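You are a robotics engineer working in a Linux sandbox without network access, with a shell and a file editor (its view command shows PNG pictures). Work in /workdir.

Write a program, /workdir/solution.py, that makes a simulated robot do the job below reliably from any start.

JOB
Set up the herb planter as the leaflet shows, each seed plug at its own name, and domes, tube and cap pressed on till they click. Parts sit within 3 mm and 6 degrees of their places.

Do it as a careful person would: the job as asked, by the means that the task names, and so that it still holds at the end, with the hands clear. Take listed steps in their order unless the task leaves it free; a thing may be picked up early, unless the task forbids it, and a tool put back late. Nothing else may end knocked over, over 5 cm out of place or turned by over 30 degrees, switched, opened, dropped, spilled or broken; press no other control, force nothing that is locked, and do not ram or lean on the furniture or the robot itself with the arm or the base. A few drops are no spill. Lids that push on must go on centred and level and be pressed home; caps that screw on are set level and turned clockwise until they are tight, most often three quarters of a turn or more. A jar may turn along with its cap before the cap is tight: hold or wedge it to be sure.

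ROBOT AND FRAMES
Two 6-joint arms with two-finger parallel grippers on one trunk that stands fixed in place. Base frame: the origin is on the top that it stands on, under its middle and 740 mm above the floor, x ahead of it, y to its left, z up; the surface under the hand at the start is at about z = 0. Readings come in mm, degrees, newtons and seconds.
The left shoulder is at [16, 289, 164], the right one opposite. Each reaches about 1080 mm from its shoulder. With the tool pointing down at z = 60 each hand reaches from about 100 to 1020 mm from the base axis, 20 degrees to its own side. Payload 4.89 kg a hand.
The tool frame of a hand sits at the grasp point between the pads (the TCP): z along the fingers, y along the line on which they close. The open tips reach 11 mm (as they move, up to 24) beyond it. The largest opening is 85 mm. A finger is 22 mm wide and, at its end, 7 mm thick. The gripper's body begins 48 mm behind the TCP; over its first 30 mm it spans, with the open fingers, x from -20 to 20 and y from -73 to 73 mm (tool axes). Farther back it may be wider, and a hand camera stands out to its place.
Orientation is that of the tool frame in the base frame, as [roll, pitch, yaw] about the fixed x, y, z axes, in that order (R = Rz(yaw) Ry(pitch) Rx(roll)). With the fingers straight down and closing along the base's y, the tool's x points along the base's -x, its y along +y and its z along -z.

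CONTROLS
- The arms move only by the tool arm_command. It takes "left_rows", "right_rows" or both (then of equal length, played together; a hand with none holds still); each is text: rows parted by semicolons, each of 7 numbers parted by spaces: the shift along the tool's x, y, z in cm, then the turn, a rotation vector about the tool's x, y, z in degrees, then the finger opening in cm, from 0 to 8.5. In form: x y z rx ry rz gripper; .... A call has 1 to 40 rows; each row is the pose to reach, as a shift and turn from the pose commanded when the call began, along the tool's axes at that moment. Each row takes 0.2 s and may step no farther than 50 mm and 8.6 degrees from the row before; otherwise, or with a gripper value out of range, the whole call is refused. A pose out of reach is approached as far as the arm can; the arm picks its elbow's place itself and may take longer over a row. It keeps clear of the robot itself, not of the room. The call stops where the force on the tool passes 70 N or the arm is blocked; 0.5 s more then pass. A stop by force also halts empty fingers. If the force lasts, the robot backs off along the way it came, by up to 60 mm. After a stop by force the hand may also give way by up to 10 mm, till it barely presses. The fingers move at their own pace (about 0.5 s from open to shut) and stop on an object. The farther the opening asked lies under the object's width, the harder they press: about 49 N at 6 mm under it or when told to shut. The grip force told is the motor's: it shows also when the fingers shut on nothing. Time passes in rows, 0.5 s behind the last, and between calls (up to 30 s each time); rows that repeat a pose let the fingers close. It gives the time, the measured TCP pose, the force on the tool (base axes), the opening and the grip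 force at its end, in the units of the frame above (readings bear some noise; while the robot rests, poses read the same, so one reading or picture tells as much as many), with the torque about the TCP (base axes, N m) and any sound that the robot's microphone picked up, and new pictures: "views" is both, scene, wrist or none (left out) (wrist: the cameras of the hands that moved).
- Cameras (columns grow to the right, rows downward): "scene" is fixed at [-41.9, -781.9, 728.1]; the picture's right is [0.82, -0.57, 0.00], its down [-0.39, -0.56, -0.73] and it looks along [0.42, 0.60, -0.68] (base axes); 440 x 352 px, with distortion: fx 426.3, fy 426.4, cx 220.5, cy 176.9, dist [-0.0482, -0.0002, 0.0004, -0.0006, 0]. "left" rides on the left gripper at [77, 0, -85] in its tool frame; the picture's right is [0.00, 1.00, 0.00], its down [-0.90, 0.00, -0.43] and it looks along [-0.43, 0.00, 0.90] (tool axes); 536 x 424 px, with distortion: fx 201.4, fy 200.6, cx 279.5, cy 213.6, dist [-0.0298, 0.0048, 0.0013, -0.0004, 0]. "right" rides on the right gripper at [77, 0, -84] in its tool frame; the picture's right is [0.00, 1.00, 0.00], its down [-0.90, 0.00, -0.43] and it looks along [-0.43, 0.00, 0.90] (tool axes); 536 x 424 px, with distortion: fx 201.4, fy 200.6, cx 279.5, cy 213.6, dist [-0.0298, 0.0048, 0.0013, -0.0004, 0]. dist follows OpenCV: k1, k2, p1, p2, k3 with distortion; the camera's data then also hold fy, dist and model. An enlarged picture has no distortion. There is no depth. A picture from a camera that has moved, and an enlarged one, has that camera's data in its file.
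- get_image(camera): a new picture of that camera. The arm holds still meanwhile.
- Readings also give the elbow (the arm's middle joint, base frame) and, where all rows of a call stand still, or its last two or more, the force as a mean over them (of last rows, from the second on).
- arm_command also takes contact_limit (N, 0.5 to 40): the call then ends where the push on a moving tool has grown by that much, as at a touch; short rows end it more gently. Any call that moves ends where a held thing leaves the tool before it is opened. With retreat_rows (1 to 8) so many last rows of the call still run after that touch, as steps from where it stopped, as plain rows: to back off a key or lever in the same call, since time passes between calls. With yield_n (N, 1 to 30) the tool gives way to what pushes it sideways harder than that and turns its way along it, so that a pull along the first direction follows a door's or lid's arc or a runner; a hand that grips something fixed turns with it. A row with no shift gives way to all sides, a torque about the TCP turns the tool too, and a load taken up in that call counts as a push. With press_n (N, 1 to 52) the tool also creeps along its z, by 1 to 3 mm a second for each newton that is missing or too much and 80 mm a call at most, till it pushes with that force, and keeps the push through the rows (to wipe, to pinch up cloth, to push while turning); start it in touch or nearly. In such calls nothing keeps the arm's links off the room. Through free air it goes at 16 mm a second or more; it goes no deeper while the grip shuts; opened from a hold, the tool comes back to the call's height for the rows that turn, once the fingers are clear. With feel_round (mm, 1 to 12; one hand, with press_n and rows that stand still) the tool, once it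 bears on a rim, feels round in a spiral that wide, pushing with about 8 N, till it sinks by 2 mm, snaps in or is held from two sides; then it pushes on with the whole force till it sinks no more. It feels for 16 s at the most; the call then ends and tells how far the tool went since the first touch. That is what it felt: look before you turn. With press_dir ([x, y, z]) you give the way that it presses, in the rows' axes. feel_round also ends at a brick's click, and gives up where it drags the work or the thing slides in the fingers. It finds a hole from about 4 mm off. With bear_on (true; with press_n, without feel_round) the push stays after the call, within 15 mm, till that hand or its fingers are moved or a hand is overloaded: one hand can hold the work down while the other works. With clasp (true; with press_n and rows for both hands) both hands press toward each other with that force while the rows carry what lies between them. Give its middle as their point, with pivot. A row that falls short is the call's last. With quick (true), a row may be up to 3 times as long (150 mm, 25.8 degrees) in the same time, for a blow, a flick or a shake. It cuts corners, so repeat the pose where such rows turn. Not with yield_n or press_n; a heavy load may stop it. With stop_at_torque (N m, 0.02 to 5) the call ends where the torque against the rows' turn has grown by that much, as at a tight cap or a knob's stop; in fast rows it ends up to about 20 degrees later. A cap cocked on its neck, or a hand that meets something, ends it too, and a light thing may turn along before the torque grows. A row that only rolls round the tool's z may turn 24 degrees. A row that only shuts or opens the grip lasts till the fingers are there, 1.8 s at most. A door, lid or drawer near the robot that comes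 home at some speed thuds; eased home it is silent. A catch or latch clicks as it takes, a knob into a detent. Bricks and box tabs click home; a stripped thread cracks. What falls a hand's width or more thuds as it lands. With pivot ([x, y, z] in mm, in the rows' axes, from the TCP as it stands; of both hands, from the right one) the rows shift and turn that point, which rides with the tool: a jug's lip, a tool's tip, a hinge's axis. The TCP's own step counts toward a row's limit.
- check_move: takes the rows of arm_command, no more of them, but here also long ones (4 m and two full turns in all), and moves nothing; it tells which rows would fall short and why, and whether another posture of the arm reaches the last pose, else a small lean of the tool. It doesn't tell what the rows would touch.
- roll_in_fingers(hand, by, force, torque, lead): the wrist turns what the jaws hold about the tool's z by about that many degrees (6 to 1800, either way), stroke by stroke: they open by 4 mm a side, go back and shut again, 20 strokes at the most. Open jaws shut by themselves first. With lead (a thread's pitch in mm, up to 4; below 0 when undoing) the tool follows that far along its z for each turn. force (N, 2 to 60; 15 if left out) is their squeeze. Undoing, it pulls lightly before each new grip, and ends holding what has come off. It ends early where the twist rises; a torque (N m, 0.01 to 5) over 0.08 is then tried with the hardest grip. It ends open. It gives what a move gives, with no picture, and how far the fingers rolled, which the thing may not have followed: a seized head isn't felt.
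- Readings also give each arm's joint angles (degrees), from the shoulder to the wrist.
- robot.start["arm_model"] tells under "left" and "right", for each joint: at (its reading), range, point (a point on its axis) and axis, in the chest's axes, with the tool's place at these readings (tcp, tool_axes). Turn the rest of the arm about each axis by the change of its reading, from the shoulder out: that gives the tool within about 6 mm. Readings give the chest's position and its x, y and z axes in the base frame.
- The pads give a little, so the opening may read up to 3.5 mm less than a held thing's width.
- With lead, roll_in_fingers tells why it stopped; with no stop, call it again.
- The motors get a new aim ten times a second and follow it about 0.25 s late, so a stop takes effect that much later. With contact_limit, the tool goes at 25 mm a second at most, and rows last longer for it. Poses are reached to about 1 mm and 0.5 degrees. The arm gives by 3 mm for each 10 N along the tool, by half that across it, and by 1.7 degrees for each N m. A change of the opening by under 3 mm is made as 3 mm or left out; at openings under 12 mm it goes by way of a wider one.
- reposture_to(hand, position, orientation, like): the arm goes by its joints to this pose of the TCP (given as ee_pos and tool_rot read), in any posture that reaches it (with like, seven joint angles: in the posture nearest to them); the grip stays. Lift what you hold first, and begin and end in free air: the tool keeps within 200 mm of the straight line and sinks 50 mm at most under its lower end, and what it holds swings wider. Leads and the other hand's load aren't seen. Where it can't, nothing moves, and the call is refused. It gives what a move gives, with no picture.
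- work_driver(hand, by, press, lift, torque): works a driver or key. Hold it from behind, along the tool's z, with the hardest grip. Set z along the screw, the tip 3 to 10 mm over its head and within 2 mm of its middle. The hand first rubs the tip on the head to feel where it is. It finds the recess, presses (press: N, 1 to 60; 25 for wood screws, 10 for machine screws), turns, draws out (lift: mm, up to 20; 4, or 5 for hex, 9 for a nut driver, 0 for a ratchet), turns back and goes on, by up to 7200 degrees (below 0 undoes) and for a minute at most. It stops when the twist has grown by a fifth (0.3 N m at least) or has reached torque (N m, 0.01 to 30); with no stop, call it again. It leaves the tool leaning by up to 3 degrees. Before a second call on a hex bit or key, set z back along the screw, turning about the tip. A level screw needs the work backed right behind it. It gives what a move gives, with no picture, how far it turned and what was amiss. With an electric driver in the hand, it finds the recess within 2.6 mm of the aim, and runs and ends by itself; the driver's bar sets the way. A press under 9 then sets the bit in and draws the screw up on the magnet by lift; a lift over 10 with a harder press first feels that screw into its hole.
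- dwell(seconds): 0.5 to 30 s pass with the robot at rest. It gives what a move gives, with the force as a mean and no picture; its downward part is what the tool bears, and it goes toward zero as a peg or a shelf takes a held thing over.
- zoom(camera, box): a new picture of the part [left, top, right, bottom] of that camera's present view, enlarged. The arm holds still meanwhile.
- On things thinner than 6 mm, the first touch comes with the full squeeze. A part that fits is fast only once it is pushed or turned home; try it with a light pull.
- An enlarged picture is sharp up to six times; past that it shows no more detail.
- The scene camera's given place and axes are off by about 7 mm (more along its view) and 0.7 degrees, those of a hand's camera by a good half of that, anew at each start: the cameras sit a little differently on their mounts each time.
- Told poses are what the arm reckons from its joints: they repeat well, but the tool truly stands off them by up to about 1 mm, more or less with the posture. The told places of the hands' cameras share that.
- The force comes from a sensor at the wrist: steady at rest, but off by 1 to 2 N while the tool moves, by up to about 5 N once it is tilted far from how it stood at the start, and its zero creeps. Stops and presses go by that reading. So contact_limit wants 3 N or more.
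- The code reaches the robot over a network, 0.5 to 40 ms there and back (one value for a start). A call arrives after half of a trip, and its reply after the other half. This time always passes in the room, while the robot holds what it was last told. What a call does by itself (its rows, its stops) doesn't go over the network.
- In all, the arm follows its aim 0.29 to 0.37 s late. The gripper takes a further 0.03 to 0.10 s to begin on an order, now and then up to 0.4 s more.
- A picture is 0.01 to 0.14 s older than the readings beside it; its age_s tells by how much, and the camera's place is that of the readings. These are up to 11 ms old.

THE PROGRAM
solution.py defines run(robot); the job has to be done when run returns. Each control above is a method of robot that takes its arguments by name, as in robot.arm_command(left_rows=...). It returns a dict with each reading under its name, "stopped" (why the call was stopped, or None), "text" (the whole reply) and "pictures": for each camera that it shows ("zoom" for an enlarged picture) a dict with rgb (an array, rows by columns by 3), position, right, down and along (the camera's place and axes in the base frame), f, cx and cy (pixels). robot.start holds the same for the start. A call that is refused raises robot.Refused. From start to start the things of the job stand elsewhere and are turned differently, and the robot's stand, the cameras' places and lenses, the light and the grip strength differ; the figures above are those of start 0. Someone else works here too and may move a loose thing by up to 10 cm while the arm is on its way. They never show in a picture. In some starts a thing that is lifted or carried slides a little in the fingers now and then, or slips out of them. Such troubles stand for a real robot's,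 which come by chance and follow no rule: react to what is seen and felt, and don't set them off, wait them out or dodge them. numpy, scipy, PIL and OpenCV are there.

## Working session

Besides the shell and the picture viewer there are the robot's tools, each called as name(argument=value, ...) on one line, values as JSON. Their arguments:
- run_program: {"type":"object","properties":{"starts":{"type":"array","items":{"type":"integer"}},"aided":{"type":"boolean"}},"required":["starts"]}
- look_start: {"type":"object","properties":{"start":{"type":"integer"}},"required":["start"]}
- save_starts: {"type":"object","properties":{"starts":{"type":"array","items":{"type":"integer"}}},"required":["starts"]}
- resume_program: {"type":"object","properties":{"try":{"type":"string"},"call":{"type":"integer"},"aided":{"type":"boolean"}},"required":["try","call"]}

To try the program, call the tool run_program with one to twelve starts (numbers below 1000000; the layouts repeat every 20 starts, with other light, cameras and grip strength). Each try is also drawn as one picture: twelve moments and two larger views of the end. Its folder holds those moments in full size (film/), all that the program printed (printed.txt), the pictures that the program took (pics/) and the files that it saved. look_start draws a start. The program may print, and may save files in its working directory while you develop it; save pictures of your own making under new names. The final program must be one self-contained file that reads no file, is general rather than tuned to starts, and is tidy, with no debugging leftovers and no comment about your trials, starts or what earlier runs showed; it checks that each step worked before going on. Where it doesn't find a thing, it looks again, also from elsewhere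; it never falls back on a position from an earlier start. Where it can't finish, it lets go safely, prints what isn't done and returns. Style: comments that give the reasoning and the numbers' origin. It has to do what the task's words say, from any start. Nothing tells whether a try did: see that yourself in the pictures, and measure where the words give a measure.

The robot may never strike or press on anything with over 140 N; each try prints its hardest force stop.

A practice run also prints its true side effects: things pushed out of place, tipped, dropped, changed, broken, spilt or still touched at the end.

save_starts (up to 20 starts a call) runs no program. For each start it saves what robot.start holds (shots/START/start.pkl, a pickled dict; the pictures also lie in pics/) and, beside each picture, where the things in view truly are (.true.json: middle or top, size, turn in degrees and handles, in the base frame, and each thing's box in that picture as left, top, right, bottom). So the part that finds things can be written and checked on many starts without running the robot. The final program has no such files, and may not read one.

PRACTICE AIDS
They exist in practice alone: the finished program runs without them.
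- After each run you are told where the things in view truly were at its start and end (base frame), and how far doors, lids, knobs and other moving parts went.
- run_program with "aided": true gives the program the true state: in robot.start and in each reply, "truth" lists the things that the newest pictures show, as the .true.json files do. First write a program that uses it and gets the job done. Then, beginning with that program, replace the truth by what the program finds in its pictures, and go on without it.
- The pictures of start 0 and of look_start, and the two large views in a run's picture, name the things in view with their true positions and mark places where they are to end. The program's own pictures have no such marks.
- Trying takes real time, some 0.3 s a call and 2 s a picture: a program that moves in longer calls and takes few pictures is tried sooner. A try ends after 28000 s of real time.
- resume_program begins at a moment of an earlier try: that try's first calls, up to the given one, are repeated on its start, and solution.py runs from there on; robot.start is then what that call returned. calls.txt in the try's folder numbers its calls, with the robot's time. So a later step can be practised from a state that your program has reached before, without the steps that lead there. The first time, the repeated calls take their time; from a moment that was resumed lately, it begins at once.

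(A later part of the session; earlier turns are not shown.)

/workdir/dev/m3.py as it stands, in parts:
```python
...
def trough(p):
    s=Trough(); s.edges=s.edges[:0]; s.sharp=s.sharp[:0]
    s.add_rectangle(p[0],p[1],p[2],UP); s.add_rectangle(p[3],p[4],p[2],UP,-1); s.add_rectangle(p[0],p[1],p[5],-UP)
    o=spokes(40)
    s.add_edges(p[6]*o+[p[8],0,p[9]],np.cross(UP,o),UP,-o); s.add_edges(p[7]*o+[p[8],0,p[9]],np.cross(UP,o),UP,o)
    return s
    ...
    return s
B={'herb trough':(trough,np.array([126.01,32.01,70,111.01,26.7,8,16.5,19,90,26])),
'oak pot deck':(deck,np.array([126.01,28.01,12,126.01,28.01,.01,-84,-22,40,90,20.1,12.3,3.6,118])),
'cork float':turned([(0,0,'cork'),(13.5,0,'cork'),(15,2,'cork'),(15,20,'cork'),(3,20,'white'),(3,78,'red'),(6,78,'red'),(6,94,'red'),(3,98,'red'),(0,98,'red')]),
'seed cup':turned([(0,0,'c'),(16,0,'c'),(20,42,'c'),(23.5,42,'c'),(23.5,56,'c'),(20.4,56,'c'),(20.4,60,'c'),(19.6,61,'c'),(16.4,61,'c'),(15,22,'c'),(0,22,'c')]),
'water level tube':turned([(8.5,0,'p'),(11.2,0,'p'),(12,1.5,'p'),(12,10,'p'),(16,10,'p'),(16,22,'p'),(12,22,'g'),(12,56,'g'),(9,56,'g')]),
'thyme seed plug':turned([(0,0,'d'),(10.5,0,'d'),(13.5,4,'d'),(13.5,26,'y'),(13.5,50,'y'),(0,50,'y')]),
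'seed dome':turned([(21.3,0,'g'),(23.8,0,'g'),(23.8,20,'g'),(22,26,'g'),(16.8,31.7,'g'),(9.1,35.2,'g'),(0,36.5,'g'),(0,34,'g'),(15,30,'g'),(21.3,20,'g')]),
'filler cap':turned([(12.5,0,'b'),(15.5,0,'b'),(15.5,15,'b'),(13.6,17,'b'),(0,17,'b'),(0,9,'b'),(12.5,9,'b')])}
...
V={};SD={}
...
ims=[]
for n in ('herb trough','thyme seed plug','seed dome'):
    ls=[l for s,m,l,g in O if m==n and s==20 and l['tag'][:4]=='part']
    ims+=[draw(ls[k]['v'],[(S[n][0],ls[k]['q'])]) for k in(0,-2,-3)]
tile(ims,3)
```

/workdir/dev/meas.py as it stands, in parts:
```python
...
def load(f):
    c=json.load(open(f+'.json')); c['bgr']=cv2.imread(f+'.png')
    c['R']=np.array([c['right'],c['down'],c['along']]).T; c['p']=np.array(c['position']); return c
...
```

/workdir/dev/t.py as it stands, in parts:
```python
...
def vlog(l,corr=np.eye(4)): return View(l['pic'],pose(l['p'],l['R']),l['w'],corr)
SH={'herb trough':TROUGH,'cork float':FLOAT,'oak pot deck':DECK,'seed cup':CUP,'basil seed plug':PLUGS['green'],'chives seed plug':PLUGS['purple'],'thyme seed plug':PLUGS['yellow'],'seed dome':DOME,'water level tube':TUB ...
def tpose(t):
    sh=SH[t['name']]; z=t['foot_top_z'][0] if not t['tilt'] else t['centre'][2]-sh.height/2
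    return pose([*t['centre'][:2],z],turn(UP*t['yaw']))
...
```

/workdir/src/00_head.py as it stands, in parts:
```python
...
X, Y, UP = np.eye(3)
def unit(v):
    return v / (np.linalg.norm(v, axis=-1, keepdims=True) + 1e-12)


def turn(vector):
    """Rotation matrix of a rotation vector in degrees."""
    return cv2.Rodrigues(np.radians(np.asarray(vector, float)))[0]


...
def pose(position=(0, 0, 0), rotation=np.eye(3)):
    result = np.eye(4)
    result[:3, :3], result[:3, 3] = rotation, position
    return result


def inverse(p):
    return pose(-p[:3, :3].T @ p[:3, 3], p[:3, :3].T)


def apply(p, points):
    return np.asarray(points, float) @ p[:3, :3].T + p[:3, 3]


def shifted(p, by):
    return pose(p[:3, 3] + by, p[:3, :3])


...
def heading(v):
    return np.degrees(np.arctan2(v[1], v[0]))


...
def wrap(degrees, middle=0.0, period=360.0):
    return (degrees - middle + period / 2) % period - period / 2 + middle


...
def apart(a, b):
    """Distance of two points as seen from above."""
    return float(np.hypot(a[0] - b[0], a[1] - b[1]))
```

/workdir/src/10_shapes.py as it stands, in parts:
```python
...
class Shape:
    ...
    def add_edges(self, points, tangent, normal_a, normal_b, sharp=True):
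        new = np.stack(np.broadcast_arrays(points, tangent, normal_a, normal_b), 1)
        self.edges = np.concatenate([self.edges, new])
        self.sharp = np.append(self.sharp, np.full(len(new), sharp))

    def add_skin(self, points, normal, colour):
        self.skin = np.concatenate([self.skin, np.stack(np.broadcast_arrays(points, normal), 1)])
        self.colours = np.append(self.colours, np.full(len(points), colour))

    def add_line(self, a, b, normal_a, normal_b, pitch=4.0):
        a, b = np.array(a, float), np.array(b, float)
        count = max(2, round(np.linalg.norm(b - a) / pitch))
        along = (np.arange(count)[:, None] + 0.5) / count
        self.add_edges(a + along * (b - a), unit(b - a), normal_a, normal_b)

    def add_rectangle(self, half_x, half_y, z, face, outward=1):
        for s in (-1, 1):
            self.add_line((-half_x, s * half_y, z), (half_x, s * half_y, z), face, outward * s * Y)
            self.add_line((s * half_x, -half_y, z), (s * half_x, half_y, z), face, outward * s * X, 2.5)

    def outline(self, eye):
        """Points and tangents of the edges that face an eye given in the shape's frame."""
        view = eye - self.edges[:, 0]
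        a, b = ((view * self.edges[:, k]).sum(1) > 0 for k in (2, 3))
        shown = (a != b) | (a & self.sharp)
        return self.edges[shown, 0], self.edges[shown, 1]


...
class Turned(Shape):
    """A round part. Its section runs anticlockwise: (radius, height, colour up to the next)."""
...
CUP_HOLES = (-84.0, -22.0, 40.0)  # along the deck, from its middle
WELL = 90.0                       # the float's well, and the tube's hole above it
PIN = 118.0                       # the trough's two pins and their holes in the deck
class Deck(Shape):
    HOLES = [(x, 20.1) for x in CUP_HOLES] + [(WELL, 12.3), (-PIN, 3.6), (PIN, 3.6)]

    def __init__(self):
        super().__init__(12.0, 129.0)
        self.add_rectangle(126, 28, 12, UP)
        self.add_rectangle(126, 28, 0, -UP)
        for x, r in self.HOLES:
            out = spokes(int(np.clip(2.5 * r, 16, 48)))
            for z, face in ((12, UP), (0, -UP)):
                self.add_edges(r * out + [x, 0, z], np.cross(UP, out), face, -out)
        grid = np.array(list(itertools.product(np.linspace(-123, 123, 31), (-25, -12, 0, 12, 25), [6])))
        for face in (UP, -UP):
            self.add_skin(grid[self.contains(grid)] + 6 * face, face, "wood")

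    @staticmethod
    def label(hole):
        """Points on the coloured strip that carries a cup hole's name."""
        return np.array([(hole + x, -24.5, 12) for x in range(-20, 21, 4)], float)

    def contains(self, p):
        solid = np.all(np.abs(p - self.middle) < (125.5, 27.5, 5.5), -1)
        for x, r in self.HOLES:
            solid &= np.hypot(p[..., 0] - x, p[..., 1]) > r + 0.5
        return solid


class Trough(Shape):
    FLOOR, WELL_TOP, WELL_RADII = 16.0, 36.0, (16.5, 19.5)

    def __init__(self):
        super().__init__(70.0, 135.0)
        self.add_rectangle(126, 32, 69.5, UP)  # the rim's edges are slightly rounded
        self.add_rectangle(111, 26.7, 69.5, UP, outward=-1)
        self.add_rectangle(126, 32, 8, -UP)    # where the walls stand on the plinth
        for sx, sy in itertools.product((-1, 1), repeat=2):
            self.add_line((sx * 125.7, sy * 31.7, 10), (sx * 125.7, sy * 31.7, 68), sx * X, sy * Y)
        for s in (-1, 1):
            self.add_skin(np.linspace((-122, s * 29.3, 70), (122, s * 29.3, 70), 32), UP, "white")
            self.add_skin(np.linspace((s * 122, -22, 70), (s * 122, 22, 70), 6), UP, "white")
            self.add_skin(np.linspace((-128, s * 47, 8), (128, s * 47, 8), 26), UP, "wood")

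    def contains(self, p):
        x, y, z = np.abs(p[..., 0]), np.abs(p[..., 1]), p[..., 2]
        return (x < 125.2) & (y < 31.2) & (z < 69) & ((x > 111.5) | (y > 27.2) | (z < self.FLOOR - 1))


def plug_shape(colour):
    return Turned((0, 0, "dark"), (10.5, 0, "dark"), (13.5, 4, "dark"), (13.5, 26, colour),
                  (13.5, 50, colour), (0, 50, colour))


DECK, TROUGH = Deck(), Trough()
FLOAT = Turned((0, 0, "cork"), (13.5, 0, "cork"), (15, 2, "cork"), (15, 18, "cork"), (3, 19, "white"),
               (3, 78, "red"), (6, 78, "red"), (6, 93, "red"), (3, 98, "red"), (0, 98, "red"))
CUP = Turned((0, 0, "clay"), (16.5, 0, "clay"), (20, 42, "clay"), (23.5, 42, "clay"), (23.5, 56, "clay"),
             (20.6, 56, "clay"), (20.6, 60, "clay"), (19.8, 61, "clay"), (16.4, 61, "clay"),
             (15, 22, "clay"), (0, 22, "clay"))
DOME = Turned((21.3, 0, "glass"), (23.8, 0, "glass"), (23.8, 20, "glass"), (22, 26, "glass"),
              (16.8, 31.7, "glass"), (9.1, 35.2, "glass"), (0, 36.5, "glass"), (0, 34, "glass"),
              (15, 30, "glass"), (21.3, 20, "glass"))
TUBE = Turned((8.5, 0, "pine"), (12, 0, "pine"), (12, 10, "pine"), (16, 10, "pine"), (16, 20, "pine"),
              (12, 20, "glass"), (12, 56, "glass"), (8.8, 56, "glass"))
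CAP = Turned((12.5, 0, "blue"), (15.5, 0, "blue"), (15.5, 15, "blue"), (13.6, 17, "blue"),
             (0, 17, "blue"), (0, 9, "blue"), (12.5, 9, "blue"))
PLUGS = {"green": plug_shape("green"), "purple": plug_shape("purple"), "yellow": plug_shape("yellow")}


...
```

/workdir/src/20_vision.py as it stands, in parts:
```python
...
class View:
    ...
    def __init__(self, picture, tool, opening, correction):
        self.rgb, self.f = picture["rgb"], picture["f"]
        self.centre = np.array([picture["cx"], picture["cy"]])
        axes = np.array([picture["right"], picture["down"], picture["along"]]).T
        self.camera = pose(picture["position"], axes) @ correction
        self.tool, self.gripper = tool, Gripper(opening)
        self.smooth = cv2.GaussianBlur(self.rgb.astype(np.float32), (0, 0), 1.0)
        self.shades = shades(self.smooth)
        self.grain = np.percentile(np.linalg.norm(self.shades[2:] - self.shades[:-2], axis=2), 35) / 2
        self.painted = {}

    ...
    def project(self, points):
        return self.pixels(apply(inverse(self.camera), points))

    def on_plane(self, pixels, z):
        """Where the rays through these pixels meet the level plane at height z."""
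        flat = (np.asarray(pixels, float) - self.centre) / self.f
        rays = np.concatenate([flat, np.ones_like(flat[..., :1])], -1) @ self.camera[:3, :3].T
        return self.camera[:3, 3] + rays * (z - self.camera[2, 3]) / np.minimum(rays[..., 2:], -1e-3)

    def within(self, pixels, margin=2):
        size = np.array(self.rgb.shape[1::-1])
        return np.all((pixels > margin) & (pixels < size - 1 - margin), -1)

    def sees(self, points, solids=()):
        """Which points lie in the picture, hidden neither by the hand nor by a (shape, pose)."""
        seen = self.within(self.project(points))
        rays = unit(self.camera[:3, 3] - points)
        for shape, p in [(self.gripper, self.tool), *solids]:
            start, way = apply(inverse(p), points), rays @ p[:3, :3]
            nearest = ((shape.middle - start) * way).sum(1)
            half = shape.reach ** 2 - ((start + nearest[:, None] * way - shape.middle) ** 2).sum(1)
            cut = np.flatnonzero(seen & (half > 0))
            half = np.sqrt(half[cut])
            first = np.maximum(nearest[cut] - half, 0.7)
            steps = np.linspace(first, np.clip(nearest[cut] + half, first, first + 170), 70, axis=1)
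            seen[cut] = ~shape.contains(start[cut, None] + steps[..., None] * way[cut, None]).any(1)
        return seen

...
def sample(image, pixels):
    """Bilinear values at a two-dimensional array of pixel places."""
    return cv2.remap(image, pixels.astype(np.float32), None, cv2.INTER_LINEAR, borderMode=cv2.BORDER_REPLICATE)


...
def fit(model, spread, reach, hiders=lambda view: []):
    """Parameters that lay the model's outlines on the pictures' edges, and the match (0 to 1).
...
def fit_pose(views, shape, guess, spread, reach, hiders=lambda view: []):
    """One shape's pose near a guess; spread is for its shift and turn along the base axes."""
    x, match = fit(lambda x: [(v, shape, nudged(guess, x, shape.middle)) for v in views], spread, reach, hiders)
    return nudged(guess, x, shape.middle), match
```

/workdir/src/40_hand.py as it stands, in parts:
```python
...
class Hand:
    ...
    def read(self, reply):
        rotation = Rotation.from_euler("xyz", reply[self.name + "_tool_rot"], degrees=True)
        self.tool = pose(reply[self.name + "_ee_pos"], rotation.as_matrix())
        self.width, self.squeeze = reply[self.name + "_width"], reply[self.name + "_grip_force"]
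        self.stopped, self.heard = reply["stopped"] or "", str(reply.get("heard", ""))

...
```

View /workdir/pics/a.png

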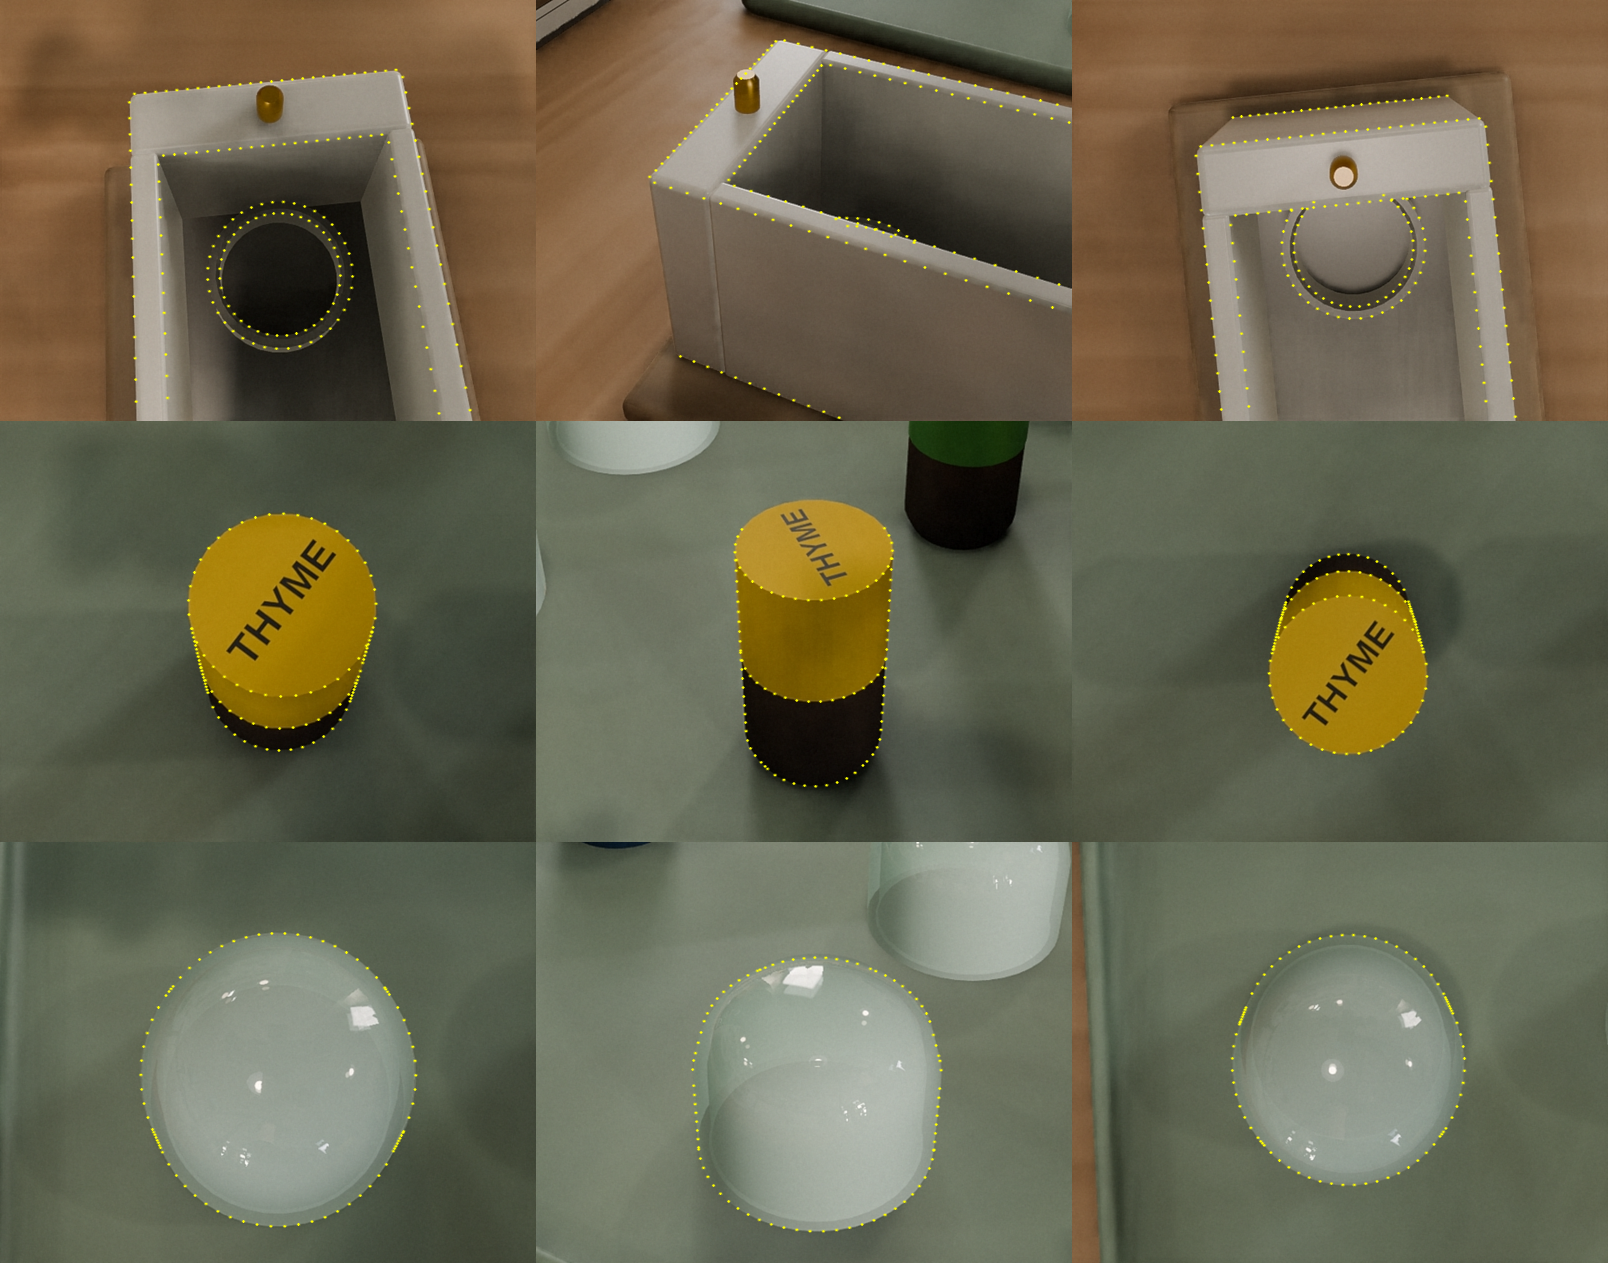

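```bash
cd /workdir && python - <<'E'
s=open('dev/m3.py').read()
s=s.replace("[126.01,32.01,70,111.01,26.7,8,16.5,19,90,26]","[125.81,32.01,69,110.01,26.1,10,16.5,19,90,22,69]").replace("s.add_rectangle(p[3],p[4],p[2],UP,-1)","s.add_rectangle(p[3],p[4],p[10],UP,-1)")
s=s.replace("(13.5,0,'cork'),(15,2,'cork'),(15,20,'cork'),(3,20,'white')","(13.5,0,'cork'),(15,1.5,'cork'),(15,22,'cork'),(3,22,'white')").replace("(6,94,'red')","(6,93,'red')")
s=s.replace("(20,42,'c'),(23.5,42,'c'),(23.5,56,'c'),(20.4,56,'c'),(20.4,60,'c'),(19.6,61,'c'),(16.4,61,'c')","(19.5,30,'c'),(19.6,41.5,'c'),(23.5,41.5,'c'),(23.5,55.5,'c'),(20.4,55.5,'c'),(20.4,59,'c'),(19.4,60.5,'c'),(16.5,60.5,'c')")
s=s.replace("(23.8,0,'g'),(23.8,20,'g'),(22,26,'g'),(16.8,31.7,'g'),(9.1,35.2,'g')","(23.5,0,'g'),(23.5,20,'g'),(22.7,25,'g'),(20.4,29.2,'g'),(16.6,32.4,'g'),(11.8,34.6,'g'),(6,36,'g')")
s=s.replace("('herb trough','thyme seed plug','seed dome'):","('herb trough','seed cup'):").replace("ls[k]['q'])])","ls[k]['q'])],.8)")
open('dev/m3.py','w').write(s)
E
python dev/m3.py
```

```text
('cam', 20, 'left') [-3.3  -2.96  8.58  0.19  0.36 -0.14 -0.05]
('cam', 20, 'right') [ 1.38  3.69 -4.4  -0.11  0.19 -0.02  0.13]
('cam', 40, 'left') [-3.23  0.04  1.1  -0.28  0.37  0.05 -0.04]
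('cam', 40, 'right') [-0.75 -2.82 -0.97  0.25  0.35 -0.31 -0.  ]
herb trough 0.7 [125.8, 32.0, 68.6, 109.9, 26.0, 10.6, 16.1, 19.5, 90.7, 23.2, 68.6]
oak pot deck 0.75 [125.9, 28.1, 11.8, 125.8, 28.1, 0.1, -83.9, -22.0, 39.9, 89.9, 20.1, 12.2, 3.2, 117.9]
cork float 0.78 [0.0, 0.0, 13.5, 0.0, 14.7, -0.3, 14.9, 21.5, 3.1, 23.1, 3.1, 78.0, 5.8, 77.9, 6.0, 92.3, 3.0, 97.9, 0.0, 98.0]
seed cup 0.85 [0.0, 0.0, 15.8, 0.0, 19.5, 30.1, 19.6, 41.5, 23.5, 41.4, 23.5, 55.4, 21.1, 55.7, 19.9, 58.9, 19.6, 60.4, 16.5, 60.4, 15.0, 22.0, 0.0, 22.0]
water level tube 0.78 [8.6, 0.0, 12.2, 0.0, 12.0, 1.5, 12.0, 10.0, 15.9, 9.8, 16.0, 21.9, 11.8, 22.0, 11.8, 55.9, 8.4, 55.3]
thyme seed plug 0.89 [0.0, 0.0, 11.6, 0.0, 13.4, 3.7, 13.6, 25.8, 13.6, 50.1, 0.0, 50.0]
seed dome 0.74 [21.3, 0.0, 23.5, 0.0, 23.4, 19.5, 21.9, 26.3, 20.3, 29.1, 16.6, 32.3, 11.8, 34.6, 6.0, 36.0, 0.0, 36.5, 0.0, 34.0, 15.0, 30.0, 21.3, 20.0]
filler cap 0.85 [12.5, 0.0, 15.4, 0.0, 15.5, 14.9, 13.5, 17.0, 0.0, 17.0, 0.0, 9.0, 12.5, 9.0]
[0.13 0.12 0.08 0.02 0.01 0.01]
```

View /workdir/pics/a.png

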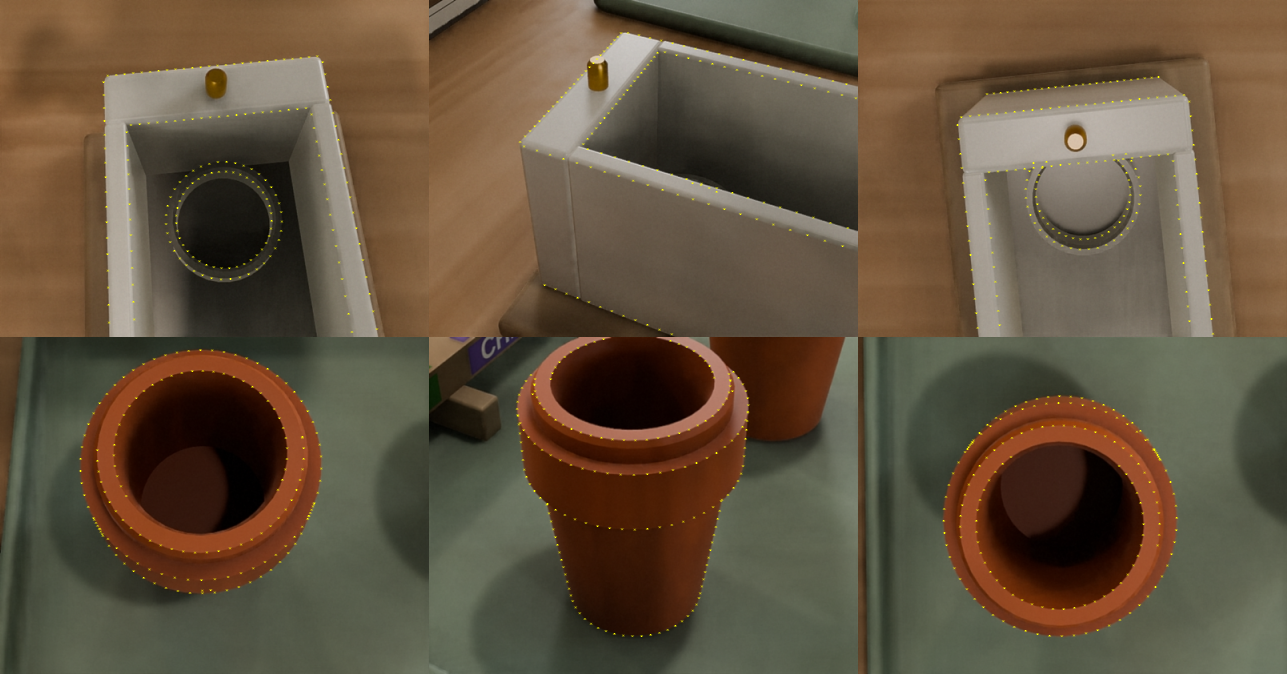

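```bash
cd /workdir && cat >> dev/m3.py <<'E'
pickle.dump({k[1:]:pose(V[k][:3],turn(V[k][3:6])) for k in V if k[0]=='cam'},open('/tmp/cam.pkl','wb'))
for r1,r2 in((16,19),(16.5,19.5),(16.5,19),(17,20)):
  ring=Turned((r1,0,'w'),(r2,0,'w'),(r2,6,'w'),(r1,6,'w'))
  for st in(20,40):
    ls=[l for s,m,l,g in O if m=='herb trough' and s==st and l['tag']!='survey']; T=ls[0]['q']
    q,m=fit_pose([l['v'] for l in ls],ring,T@pose([90,0,15]),[2,1,3,0,0,0],6,lambda v:[(TROUGH,T)]); print(r1,r2,(inverse(T)@q)[:3,3],m)
E
python dev/m3.py | tail -8
```

```text
16 19 [89.75  0.11 20.99] 0.4818874425434021
16 19 [89.63  0.1  20.89] 0.4820432879419029
16.5 19.5 [90.34  0.22 19.24] 0.45449145595696777
16.5 19.5 [90.14  0.2  19.48] 0.4380102764888542
16.5 19 [89.82  0.19 21.79] 0.48524358534201323
16.5 19 [89.67  0.18 21.87] 0.47105616360331176
17 20 [91.75  0.19 14.14] 0.44169362398558315
17 20 [91.62  0.29 13.84] 0.4049655445646394
```

```bash
cd /workdir && cp /tmp/cam.pkl /tmp/G.pkl dev/ && python - <<'E'
s=open('src/10_shapes.py').read()
s=s.replace("(WELL, 12.3), (-PIN, 3.6), (PIN, 3.6)","(WELL, 12.2), (-PIN, 3.2), (PIN, 3.2)")
s=s.replace("self.add_rectangle(126, 28, 12, UP)","self.add_rectangle(125.9, 28.1, 11.9, UP)").replace("self.add_rectangle(126, 28, 0, -UP)","self.add_rectangle(125.9, 28.1, 0.1, -UP)")
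a=s.index("class Trough"); b=s.index("PLUGS = ")
s=s[:a]+'''class Trough(Shape):
    def __init__(self):
        super().__init__(70.0, 135.0)
        self.add_rectangle(125.8, 32, 68.6, UP)  # the rim's edges are rounded, so they look lower
        self.add_rectangle(110, 26, 68.6, UP, outward=-1)
        self.add_rectangle(125.8, 32, 10.5, -UP)  # where the walls stand on the plinth
        for sx, sy in itertools.product((-1, 1), repeat=2):
            self.add_line((sx * 125.6, sy * 31.7, 12), (sx * 125.6, sy * 31.7, 67), sx * X, sy * Y)
        for s in (-1, 1):
            self.add_skin(np.linspace((-122, s * 29, 70), (122, s * 29, 70), 24), UP, "white")
            self.add_skin(np.linspace((s * 120, -22, 70), (s * 120, 22, 70), 6), UP, "white")
            for z in (25, 45, 62):
                self.add_skin(np.linspace((-122, s * 32, z), (122, s * 32, z), 20), s * Y, "white")
                self.add_skin(np.linspace((s * 126, -26, z), (s * 126, 26, z), 5), s * X, "white")
            self.add_skin(np.linspace((-129, s * 48, 10), (129, s * 48, 10), 26), UP, "wood")

    def contains(self, p):
        x, y, z = np.abs(p[..., 0]), np.abs(p[..., 1]), p[..., 2]
        return (x < 125.2) & (y < 31.3) & (z < 68) & ((x > 110.5) | (y > 26.5) | (z < 15))


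class Assembly(Shape):
    """Several (shape, pose) as one solid."""

    def __init__(self, members):
        super().__init__(max(p[2, 3] + shape.height for shape, p in members), members[0][0].radius)
        self.members = members
        for shape, p in members:
            self.add_edges(apply(p, shape.edges[:, 0]), *(shape.edges[:, k] @ p[:3, :3].T for k in (1, 2, 3)),
                           shape.sharp)
            self.add_skin(apply(p, shape.skin[:, 0]), shape.skin[:, 1] @ p[:3, :3].T, shape.colours)

    def contains(self, p):
        return np.any([shape.contains(apply(inverse(q), p)) for shape, q in self.members], 0)


def plug_shape(colour):
    return Turned((0, 0, "dark"), (11.6, 0, "dark"), (13.4, 3.7, "dark"), (13.6, 25.8, colour),
                  (13.6, 50, colour), (0, 50, colour))


DECK, TROUGH = Deck(), Trough()
WELL_RING = Turned((16, 0, "white"), (19, 0, "white"), (19, 11, "white"), (16, 11, "white"))
FLOAT = Turned((0, 0, "wood"), (14.8, 0, "wood"), (14.9, 21.6, "wood"), (3.1, 23, "white"),
               (3.1, 78, "red"), (5.9, 78, "red"), (6, 92.5, "red"), (3, 98, "red"), (0, 98, "red"))
CUP = Turned((0, 0, "clay"), (15.8, 0, "clay"), (19.5, 30, "clay"), (19.6, 41.5, "clay"), (23.5, 41.5, "clay"),
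             (23.5, 55.5, "clay"), (20.6, 55.5, "clay"), (19.6, 60.5, "clay"), (16.5, 60.5, "shade"),
             (15, 22, "shade"), (0, 22, "shade"))
DOME = Turned((21.3, 0, "glass"), (23.5, 0, "glass"), (23.4, 19.5, "glass"), (21.9, 26.3, "glass"),
              (20.3, 29.1, "glass"), (16.6, 32.3, "glass"), (11.8, 34.6, "glass"), (6, 36, "glass"),
              (0, 36.5, "glass"), (0, 34, "glass"), (15, 30, "glass"), (21.3, 20, "glass"))
TUBE = Turned((8.6, 0, "pine"), (12, 0, "pine"), (12, 10, "pine"), (16, 10, "pine"), (16, 22, "pine"),
              (11.8, 22, "glass"), (11.8, 56, "glass"), (8.4, 55.5, "shade"))
CAP = Turned((12.5, 0, "blue"), (15.5, 0, "blue"), (15.5, 15, "blue"), (13.5, 17, "blue"),
             (0, 17, "blue"), (0, 9, "blue"), (12.5, 9, "blue"))
'''+s[b:]
open('src/10_shapes.py','w').write(s)
E
cat > dev/k1.py <<'E'
exec(open('/workdir/dev/t.py').read())
S={}
for f in sorted(glob.glob('runs/01[012]*/log.pkl'))+['runs/007_start7/log.pkl']:
    for l in pickle.load(open(f,'rb')):
        if l['tag']!='survey' and not l['tag'].startswith('hover'): continue
        v=vlog(l)
        for t in l['truth']:
            if 'size' not in t: continue
            if 'tray' in t['name']:
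                P=np.random.uniform(-100,100,(40,3))*[1,1,0]+t['centre']; P=P[v.sees(P)]
                if len(P)>10: S.setdefault('tray',[]).append(np.median(sample(v.smooth,v.project(P)[None])[0],0))
            if t['name'] not in SH or t['tilt']: continue
            sh=SH[t['name']]; g=tpose(t)
            if not v.sees(apply(g,[sh.middle]))[0]: continue
            q,m=fit_pose([v],sh,g,[4,4,4,0,0,1*(sh in(DECK,TROUGH))],10)
            if m<.4: continue
            P=apply(q,sh.skin[:,0]); k=v.sees(P,[(sh,q)])&((sh.skin[:,1]@q[:3,:3].T*unit(v.camera[:3,3]-P)).sum(1)>.35)
            for c in set(sh.colours[k]):
                kk=k&(sh.colours==c)
                if kk.sum()>3: S.setdefault(c+' '+t['name'].split()[-1],[]).append(np.median(sample(v.smooth,v.project(P[kk])[None])[0],0))
            if sh is DECK:
                for h in CUP_HOLES:
                    P=apply(q,DECK.label(h))
                    if v.sees(P).all(): S.setdefault('label%d'%h,[]).append(np.median(sample(v.smooth,v.project(P)[None])[0],0))
        if l['tag']=='survey':
            hsv=cv2.cvtColor(v.smooth/255,cv2.COLOR_RGB2HSV); m=(hsv[...,0]>15)&(hsv[...,0]<45)&(hsv[...,1]>.3); a=v.smooth[m]
            S.setdefault('table',[]).extend(a[np.random.choice(len(a),20)]); S.setdefault('table med',[]).append(np.median(a,0))
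for k,a in sorted(S.items()):
    hsv=cv2.cvtColor(np.array(a,np.float32)[None]/255,cv2.COLOR_RGB2HSV)[0]; hsv[:,0]=wrap(hsv[:,0],150)
    print(k.ljust(14),len(a),*[np.percentile(hsv[:,j],[0,10,50,90,100]).round(2 if j else 0) for j in range(3)])
E
time python dev/k1.py
```

```text
blue cap       31 [200. 204. 210. 212. 214.] [0.25 0.31 0.57 0.62 0.7 ] [0.26 0.33 0.4  0.56 0.58]
clay cup       98 [16. 18. 20. 22. 23.] [0.62 0.71 0.83 0.92 0.97] [0.27 0.33 0.41 0.58 0.78]
dark plug      16 [17. 22. 30. 37. 44.] [0.34 0.43 0.55 0.64 0.99] [0.05 0.06 0.07 0.2  0.5 ]
glass dome     68 [ 74.  84. 106. 138. 151.] [0.04 0.05 0.08 0.11 0.13] [0.38 0.49 0.57 0.72 0.82]
glass tube     22 [ 64.  85. 117. 149. 178.] [0.04 0.06 0.1  0.12 0.12] [0.47 0.49 0.56 0.69 0.83]
green plug     16 [100. 100. 103. 106. 114.] [0.42 0.47 0.54 0.61 0.65] [0.29 0.3  0.41 0.47 0.54]
label-22       23 [259. 272. 301. 309. 319.] [0.26 0.28 0.31 0.45 0.5 ] [0.26 0.28 0.35 0.4  0.46]
label-84       15 [75. 79. 82. 88. 95.] [0.5  0.51 0.57 0.59 0.6 ] [0.27 0.28 0.34 0.38 0.39]
label40        24 [41. 42. 43. 44. 47.] [0.69 0.73 0.8  0.87 0.97] [0.53 0.56 0.64 0.71 0.75]
pine tube      22 [ 98. 104. 115. 129. 136.] [0.18 0.24 0.37 0.42 0.47] [0.15 0.19 0.24 0.39 0.4 ]
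purple plug    28 [261. 264. 271. 275. 278.] [0.35 0.38 0.42 0.45 0.51] [0.27 0.34 0.47 0.6  0.68]
red float      29 [ 2.  5.  7.  8. 10.] [0.5  0.63 0.95 0.99 1.  ] [0.34 0.48 0.61 0.79 0.84]
shade cup      91 [-2.  5.  9. 17. 19.] [0.48 0.77 0.96 0.98 0.99] [0.01 0.04 0.1  0.19 0.29]
shade tube     2 [129. 132. 146. 160. 164.] [0.09 0.09 0.09 0.09 0.09] [0.54 0.54 0.56 0.59 0.59]
table          740 [17. 26. 28. 30. 44.] [0.3  0.37 0.5  0.59 0.91] [0.04 0.3  0.55 0.69 0.91]
table med      37 [24. 27. 28. 30. 30.] [0.4  0.47 0.51 0.54 0.54] [0.42 0.47 0.56 0.67 0.7 ]
tray           63 [ 32.  45.  73.  92. 147.] [0.11 0.13 0.18 0.26 0.37] [0.24 0.31 0.4  0.52 0.65]
white float    13 [ 22.  26.  31. 171. 223.] [0.02 0.05 0.09 0.12 0.17] [0.46 0.53 0.64 0.83 0.87]
white trough   25 [  9.  25.  35.  40. 306.] [0.   0.04 0.1  0.14 0.27] [0.51 0.6  0.72 0.79 0.91]
wood deck      24 [27. 29. 31. 32. 32.] [0.36 0.41 0.48 0.52 0.55] [0.36 0.41 0.47 0.55 0.59]
wood float     32 [27. 28. 30. 32. 34.] [0.5  0.61 0.65 0.72 0.74] [0.29 0.34 0.45 0.57 0.67]
wood trough    25 [24. 27. 30. 32. 33.] [0.27 0.34 0.44 0.49 0.52] [0.36 0.39 0.46 0.61 0.65]
yellow plug    18 [43. 44. 45. 46. 47.] [0.72 0.8  0.9  1.   1.  ] [0.52 0.58 0.7  0.77 0.83]
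real	0m8.606s
user	0m13.644s
sys	0m0.454s
```

```bash
cd /workdir && cat > src/30_detect.py <<'E'
# ------------------------------------------------------------------------ finding things

# Hue, saturation and value of each material, wide enough for the cameras' casts and for shade.
PAINTS = {
    "red": ((-15, 11), (0.45, 1), (0.25, 1)), "clay": ((5, 24), (0.6, 1), (0.08, 1)),
    "wood": ((22, 37), (0.22, 0.8), (0.1, 1)), "yellow": ((39, 56), (0.5, 1), (0.22, 1)),
    "green": ((72, 135), (0.4, 1), (0.1, 1)), "pine": ((90, 175), (0.22, 1), (0.03, 0.5)),
    "blue": ((190, 232), (0.22, 1), (0.08, 1)), "purple": ((245, 325), (0.2, 1), (0.08, 1)),
    "white": ((-30, 330), (0, 0.24), (0.22, 1)), "glass": ((-30, 330), (0, 0.27), (0.22, 1)),
    "dark": ((-30, 330), (0, 1), (0, 0.22)), "sage": ((45, 170), (0.1, 0.5), (0.08, 1)),
}
# The colour by which each round part is first noticed.
KEYS = {FLOAT: "red", CUP: "clay", DOME: "glass", TUBE: "glass", CAP: "blue",
        **{shape: colour for colour, shape in PLUGS.items()}}


def disc(radius):
    return cv2.getStructuringElement(cv2.MORPH_ELLIPSE, (2 * int(radius) + 1,) * 2)


def painted(view, colour):
    """Mask of the pixels that may show this material."""
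    if colour not in view.masks:
        hsv = cv2.cvtColor(view.smooth / 255, cv2.COLOR_RGB2HSV)
        hsv[..., 0] = wrap(hsv[..., 0], 150)
        view.masks[colour] = cv2.inRange(hsv, *np.array(PAINTS[colour], float).T.copy()) // 255
    return view.masks[colour]


def noticed(view, colour):
    """Patches of a key colour. Clear plastic has none, but it pales whatever lies behind it."""
    mask = painted(view, colour)
    if colour == "glass":
        least = view.smooth.min(2)
        width = int(70 * view.f / view.camera[2, 3])  # wider than any clear part looks
        mask = mask & (least > 1.13 * cv2.morphologyEx(least, cv2.MORPH_OPEN, np.ones((width, width))) + 3)
    return cv2.morphologyEx(mask, cv2.MORPH_OPEN, disc(2))


def facing_skin(view, shape, p, hiders):
    """The points of a shape's faces that a camera sees, and their colours."""
    points = apply(p, shape.skin[:, 0])
    toward = (shape.skin[:, 1] @ p[:3, :3].T * unit(view.camera[:3, 3] - points)).sum(1)
    shown = np.flatnonzero((toward > 0.3) & (shape.colours != "shade"))
    shown = shown[view.unhidden(points[shown], [(shape, p), *hiders])]
    return points[shown], shape.colours[shown]


def colour_match(view, shape, p, hiders=()):
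    """The share of a shape's visible faces that show their colour; each material counts."""
    points, colours = facing_skin(view, shape, p, hiders)
    seen = view.sees(points)
    column, row = view.project(points[seen]).round().astype(int).T
    shares, weights = [], []
    for colour in np.unique(colours[seen]):
        own = colours[seen] == colour
        shares.append(painted(view, colour)[row[own], column[own]].mean())
        weights.append(np.sqrt(own.sum()))
    return float(np.average(shares, weights=weights)) if shares else 0.0


def edge_field(view):
    """Each pixel's edge as a vector at twice its normal's angle, so that opposite normals agree
    and crossing ones cancel; its length saturates at 1."""
    if "edges" not in view.masks:
        dx, dy = (cv2.Sobel(view.shades, cv2.CV_32F, *order, scale=1 / 8) for order in ((1, 0), (0, 1)))
        xx, yy, xy = (dx * dx).sum(2), (dy * dy).sum(2), (dx * dy).sum(2)
        field = np.dstack([xx - yy, 2 * xy]) / (xx + yy + (2 * view.grain + 0.008) ** 2)[..., None]
        view.masks["edges"] = cv2.GaussianBlur(field, (0, 0), 1.0)
    return view.masks["edges"]


def slide(view, shape, p, shifts):
    """How well outline and colours agree with the picture for the pose under each shift."""
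    def cells(points):
        at = apply(inverse(view.camera), points).astype(np.float32) + moves[:, None]
        column, row = (np.clip(at[..., k] / at[..., 2] * view.f + (view.centre[k] + 0.5), 0,
                               view.rgb.shape[1 - k] - 1).astype(np.int32) for k in (0, 1))
        return row * view.rgb.shape[1] + column

    moves = (shifts @ view.camera[:3, :3]).astype(np.float32)
    points, tangents = shape.outline(apply(inverse(p), view.camera[:3, 3]))
    some = slice(None, None, len(points) // 130 + 1)
    points, tangents = apply(p, points[some]), tangents[some] @ p[:3, :3].T
    shown = view.unhidden(points, [(shape, p)])
    tx, ty = unit(view.project(points + 0.1 * tangents) - view.project(points))[shown].T
    field = edge_field(view).reshape(-1, 2)[cells(points[shown])]
    edges = (field[..., 0] @ (ty * ty - tx * tx) - field[..., 1] @ (2 * tx * ty)) / max(len(tx), 1)
    points, colours = facing_skin(view, shape, p, [])
    shares, weights = [], []
    for colour in np.unique(colours):
        own = points[colours == colour]
        shares.append(painted(view, colour).ravel()[cells(own[::len(own) // 25 + 1])].mean(1))
        weights.append(np.sqrt(len(own)))
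    return edges * np.average(shares, 0, weights)


def zones(view, shape):
    """Groups of pixels at which a shape's middle is worth trying."""
    if shape in KEYS:
        near = cv2.dilate(noticed(view, KEYS[shape]), disc(0.5 * shape.height * view.f / view.camera[2, 3]))
        groups = cv2.connectedComponents(near)[1]
    else:
        groups = np.ones(view.rgb.shape[:2], int)
    stride = 3 if shape in KEYS else 4
    for label in range(1, groups.max() + 1):
        pixels = np.argwhere(groups[::stride, ::stride] == label)[:, ::-1] * stride
        tiles = (pixels - pixels.min(0, initial=10 ** 4)) // 180 @ [1, 10]  # the aspect changes little within one
        for tile in np.unique(tiles):
            yield pixels[tiles == tile]


def resting(shape, rotation, floor):
    """Height of the middle of a shape that lies so on a floor."""
    return floor - ((shape.edges[:, 0] - shape.middle) @ rotation[2]).min()


def attitudes(shape, tilts):
    """Rotations to try: each tilt from upright toward all sides, and any yaw of a long part."""
    if shape in KEYS:
        return [turn(UP * yaw) @ turn(Y * tilt) for tilt in tilts for yaw in range(0, 360, 18 if tilt % 180 else 360)]
    return [turn(UP * yaw) @ turn(Y * tilt) for tilt in tilts for yaw in range(0, 180 if shape is TROUGH else 360, 5)]


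def freedom(shape, p, shift, lift):
    """Spread of a fit. A round part that stands on an end stands plumb."""
    if shape in KEYS:
        return [shift, shift, lift] + [0 if abs(p[2, 2]) > 0.995 else 7] * 3
    return [shift, shift, lift] + ([4, 4, 2] if shape is DECK else [0, 0, 2])


def find(view, shape, tilts=(0,), floors=(2,), hiders=()):
    """Places where the picture seems to show a shape: (score, pose), the best first."""
    found = []
    for pixels in zones(view, shape):
        tries = []
        for rotation, floor in itertools.product(attitudes(shape, tilts), floors):
            middles = view.on_plane(pixels, resting(shape, rotation, floor))
            p = pose(middles.mean(0) - rotation @ shape.middle, rotation)
            scores = slide(view, shape, p, middles - middles.mean(0))
            for _ in range(3):  # parts of a kind may stand together
                best = scores.argmax()
                tries.append((scores[best], pixels[best], shifted(p, middles[best] - middles.mean(0))))
                scores[np.linalg.norm(middles - middles[best], axis=1) < 1.5 * shape.radius] = 0
        tries.sort(key=lambda t: -t[0])
        size = shape.radius * view.f / view.camera[2, 3]
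        for k, (score, pixel, p) in enumerate(tries):
            rivals = [t for t in tries[:k] if np.linalg.norm(t[1] - pixel) < size]
            alike = sum(abs(t[2][2, 2] - p[2, 2]) < 0.05 for t in rivals)
            if score < 0.15:
                break
            if alike < 2 and (not rivals or score > 0.7 * rivals[0][0]):
                p, match = fit_pose([view], shape, p, freedom(shape, p, 3, 4), 8, lambda _: list(hiders))
                whole = view.sees(apply(p, shape.skin[::3, 0])).mean()
                found.append((match * colour_match(view, shape, p, hiders) * min(1, whole / 0.8), p))
    return sorted(found, key=lambda f: -f[0])


E
python - <<'E'
s=open('/workdir/src/20_vision.py').read()
s=s.replace("self.painted = {}","self.masks = {}")
s=s.replace('''        seen = self.within(self.project(points))
        rays = unit(self.camera[:3, 3] - points)
        for shape, p in [(self.gripper, self.tool), *solids]:''','''        return self.within(self.project(points)) & self.unhidden(points, [(self.gripper, self.tool), *solids])

    def unhidden(self, points, solids):
        seen = np.ones(len(points), bool)
        rays = unit(self.camera[:3, 3] - points)
        for shape, p in pieces(solids):''')
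open('/workdir/src/20_vision.py','w').write(s)
s=open('/workdir/src/10_shapes.py').read()
s=s.replace('''
    def contains(self, p):
        return np.any([shape.contains(apply(inverse(q), p)) for shape, q in self.members], 0)
''','''

def pieces(solids):
    """A list of (shape, pose) with its assemblies taken apart."""
    return [(piece, p @ q) for shape, p in solids for piece, q in getattr(shape, "members", [(shape, np.eye(4))])]
''')
open('/workdir/src/10_shapes.py','w').write(s)
E
cat > dev/d1.py <<'E'
import os; os.environ['OMP_NUM_THREADS']=os.environ['OPENBLAS_NUM_THREADS']='1'
exec(open('/workdir/dev/t.py').read())
from multiprocessing import Pool
def one(a):
    f,k,l=a; v=vlog(l); out=[]
    for n,sh in SH.items():
        if len(sys.argv)>2 and not any(w in n for w in sys.argv[2:]): continue
        t0=time.time(); F=find(v,sh,(0,88,180) if sh in KEYS else (0,),(12,) if sh is DECK else (2,)); dt=time.time()-t0
        T=[t for t in l['truth'] if t['name']==n and 'size' in t]
        near=lambda p,t,d: np.linalg.norm(v.project(apply(p,sh.middle))-v.project(t['centre']))<d
        for t in T:
            if v.sees(apply(tpose(t),sh.skin[:,0])).mean()<.95: continue
            ok=lambda p: near(p,t,13) and p[2,2]>.9 and (sh is not DECK or abs(wrap(heading(p[:3,0])-t['yaw']))<5)
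            out.append((n,'true',max([s for s,p in F if ok(p)],default=0),f,k,dt))
            out.append((n,'margin',out[-1][2]-max([s for s,p in F if near(p,t,30) and not ok(p)],default=0),f,k,dt))
        out.append((n,'false',-max([s for s,p in F if not any(near(p,t,30) for t in T)],default=0),f,k,dt))
    return out
J=[(f.split('/')[1].replace('start',''),k,l) for f in sorted(glob.glob(f'runs/{sys.argv[1]}/log.pkl')) for k,l in enumerate(pickle.load(open(f,'rb'))) if l['tag']=='survey']
R=sum(Pool(2).map(one,J),[])
for n in SH:
    for kind in('true','margin','false'):
        r=sorted([x for x in R if x[:2]==(n,kind)],key=lambda x:x[2])
        if r: print(n[:14],kind,len(r),'med %.2f'%r[len(r)//2][2],' '.join('%.2f(%s:%d)'%x[2:5] for x in r[:4]),'t %.1f'%np.mean([x[5] for x in r]))
E
time python dev/d1.py '01*'
```

```text
herb trough true 17 med 0.73 0.64(010_0:2) 0.66(010_18:2) 0.67(012_40:1) 0.68(011_23:9) t 2.1
herb trough margin 17 med 0.68 0.17(010_18:2) 0.22(010_14:2) 0.24(011_20:8) 0.24(012_20:32) t 2.1
herb trough false 34 med -0.22 -0.46(011_20:9) -0.45(012_20:33) -0.40(012_40:33) -0.39(010_4:2) t 2.0
cork float true 20 med 0.64 0.52(012_40:0) 0.57(010_18:0) 0.58(012_20:0) 0.58(010_4:0) t 0.1
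cork float margin 20 med 0.58 0.34(010_1:0) 0.43(010_14:0) 0.44(010_2:0) 0.44(010_1:2) t 0.1
cork float false 34 med 0.00 -0.25(010_2:2) -0.23(012_20:1) -0.23(011_20:1) -0.21(010_2:0) t 0.1
oak pot deck true 19 med 0.54 0.47(010_2:0) 0.49(010_1:0) 0.52(010_2:2) 0.53(012_20:0) t 4.6
oak pot deck margin 19 med 0.24 0.15(012_20:0) 0.15(010_2:0) 0.15(011_20:0) 0.18(010_2:2) t 4.6
oak pot deck false 34 med -0.25 -0.33(010_18:2) -0.32(011_23:9) -0.31(010_14:0) -0.31(010_18:0) t 4.6
seed cup true 54 med 0.60 0.36(010_0:0) 0.39(010_4:2) 0.45(010_1:0) 0.47(010_18:0) t 0.3
seed cup margin 54 med 0.36 0.06(010_1:0) 0.07(011_23:0) 0.08(010_4:2) 0.11(011_23:0) t 0.3
seed cup false 34 med 0.00 -0.29(010_4:2) -0.25(010_18:2) -0.21(012_40:33) -0.20(012_40:1) t 0.2
basil seed plu true 10 med 0.37 0.30(010_0:1) 0.31(012_20:32) 0.32(012_40:32) 0.35(011_20:8) t 0.1
basil seed plu margin 10 med 0.37 0.15(012_20:32) 0.18(010_0:1) 0.19(011_20:8) 0.32(012_40:32) t 0.1
basil seed plu false 34 med 0.00 -0.29(010_14:2) -0.27(011_23:1) -0.27(011_23:9) -0.24(011_20:0) t 0.1
chives seed pl true 22 med 0.68 0.46(012_20:32) 0.47(010_0:1) 0.48(011_20:8) 0.51(010_2:1) t 0.2
chives seed pl margin 22 med 0.49 0.28(012_20:32) 0.29(011_20:8) 0.31(010_4:1) 0.32(010_0:1) t 0.2
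chives seed pl false 34 med 0.00 -0.26(011_20:0) -0.23(010_0:0) -0.20(011_23:9) -0.20(011_23:1) t 0.1
thyme seed plu true 11 med 0.84 0.76(011_23:8) 0.77(010_2:1) 0.78(010_1:1) 0.79(010_14:1) t 0.1
thyme seed plu margin 11 med 0.69 0.47(010_14:2) 0.59(011_23:8) 0.61(010_14:1) 0.66(010_1:1) t 0.1
thyme seed plu false 34 med -0.18 -0.31(011_23:0) -0.26(011_23:9) -0.25(011_23:1) -0.23(010_0:0) t 0.1
seed dome true 53 med 0.55 0.29(011_23:8) 0.34(010_14:1) 0.39(010_1:2) 0.40(011_23:8) t 2.2
seed dome margin 53 med 0.12 -0.20(010_14:2) -0.05(011_23:8) -0.02(012_40:1) 0.01(010_14:1) t 2.2
seed dome false 34 med -0.67 -0.76(010_0:0) -0.75(012_20:0) -0.75(011_20:0) -0.74(012_40:0) t 2.2
water level tu true 10 med 0.53 0.40(011_20:0) 0.41(012_20:0) 0.45(012_40:0) 0.48(010_1:0) t 1.3
water level tu margin 10 med 0.52 0.34(010_1:0) 0.38(011_23:0) 0.40(011_20:0) 0.41(012_20:0) t 1.3
water level tu false 34 med -0.22 -0.35(012_40:32) -0.34(012_20:32) -0.33(011_23:8) -0.33(011_20:8) t 1.4
filler cap true 22 med 0.67 0.56(010_1:2) 0.57(012_20:33) 0.57(010_0:1) 0.58(012_40:33) t 0.1
filler cap margin 22 med 0.08 0.03(012_20:33) 0.03(012_40:33) 0.05(010_14:1) 0.05(011_20:9) t 0.1
filler cap false 34 med -0.15 -0.67(010_0:0) -0.65(012_40:0) -0.64(012_20:0) -0.63(011_20:0) t 0.3
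real	3m28.282s
user	6m14.017s
sys	0m0.301s
```

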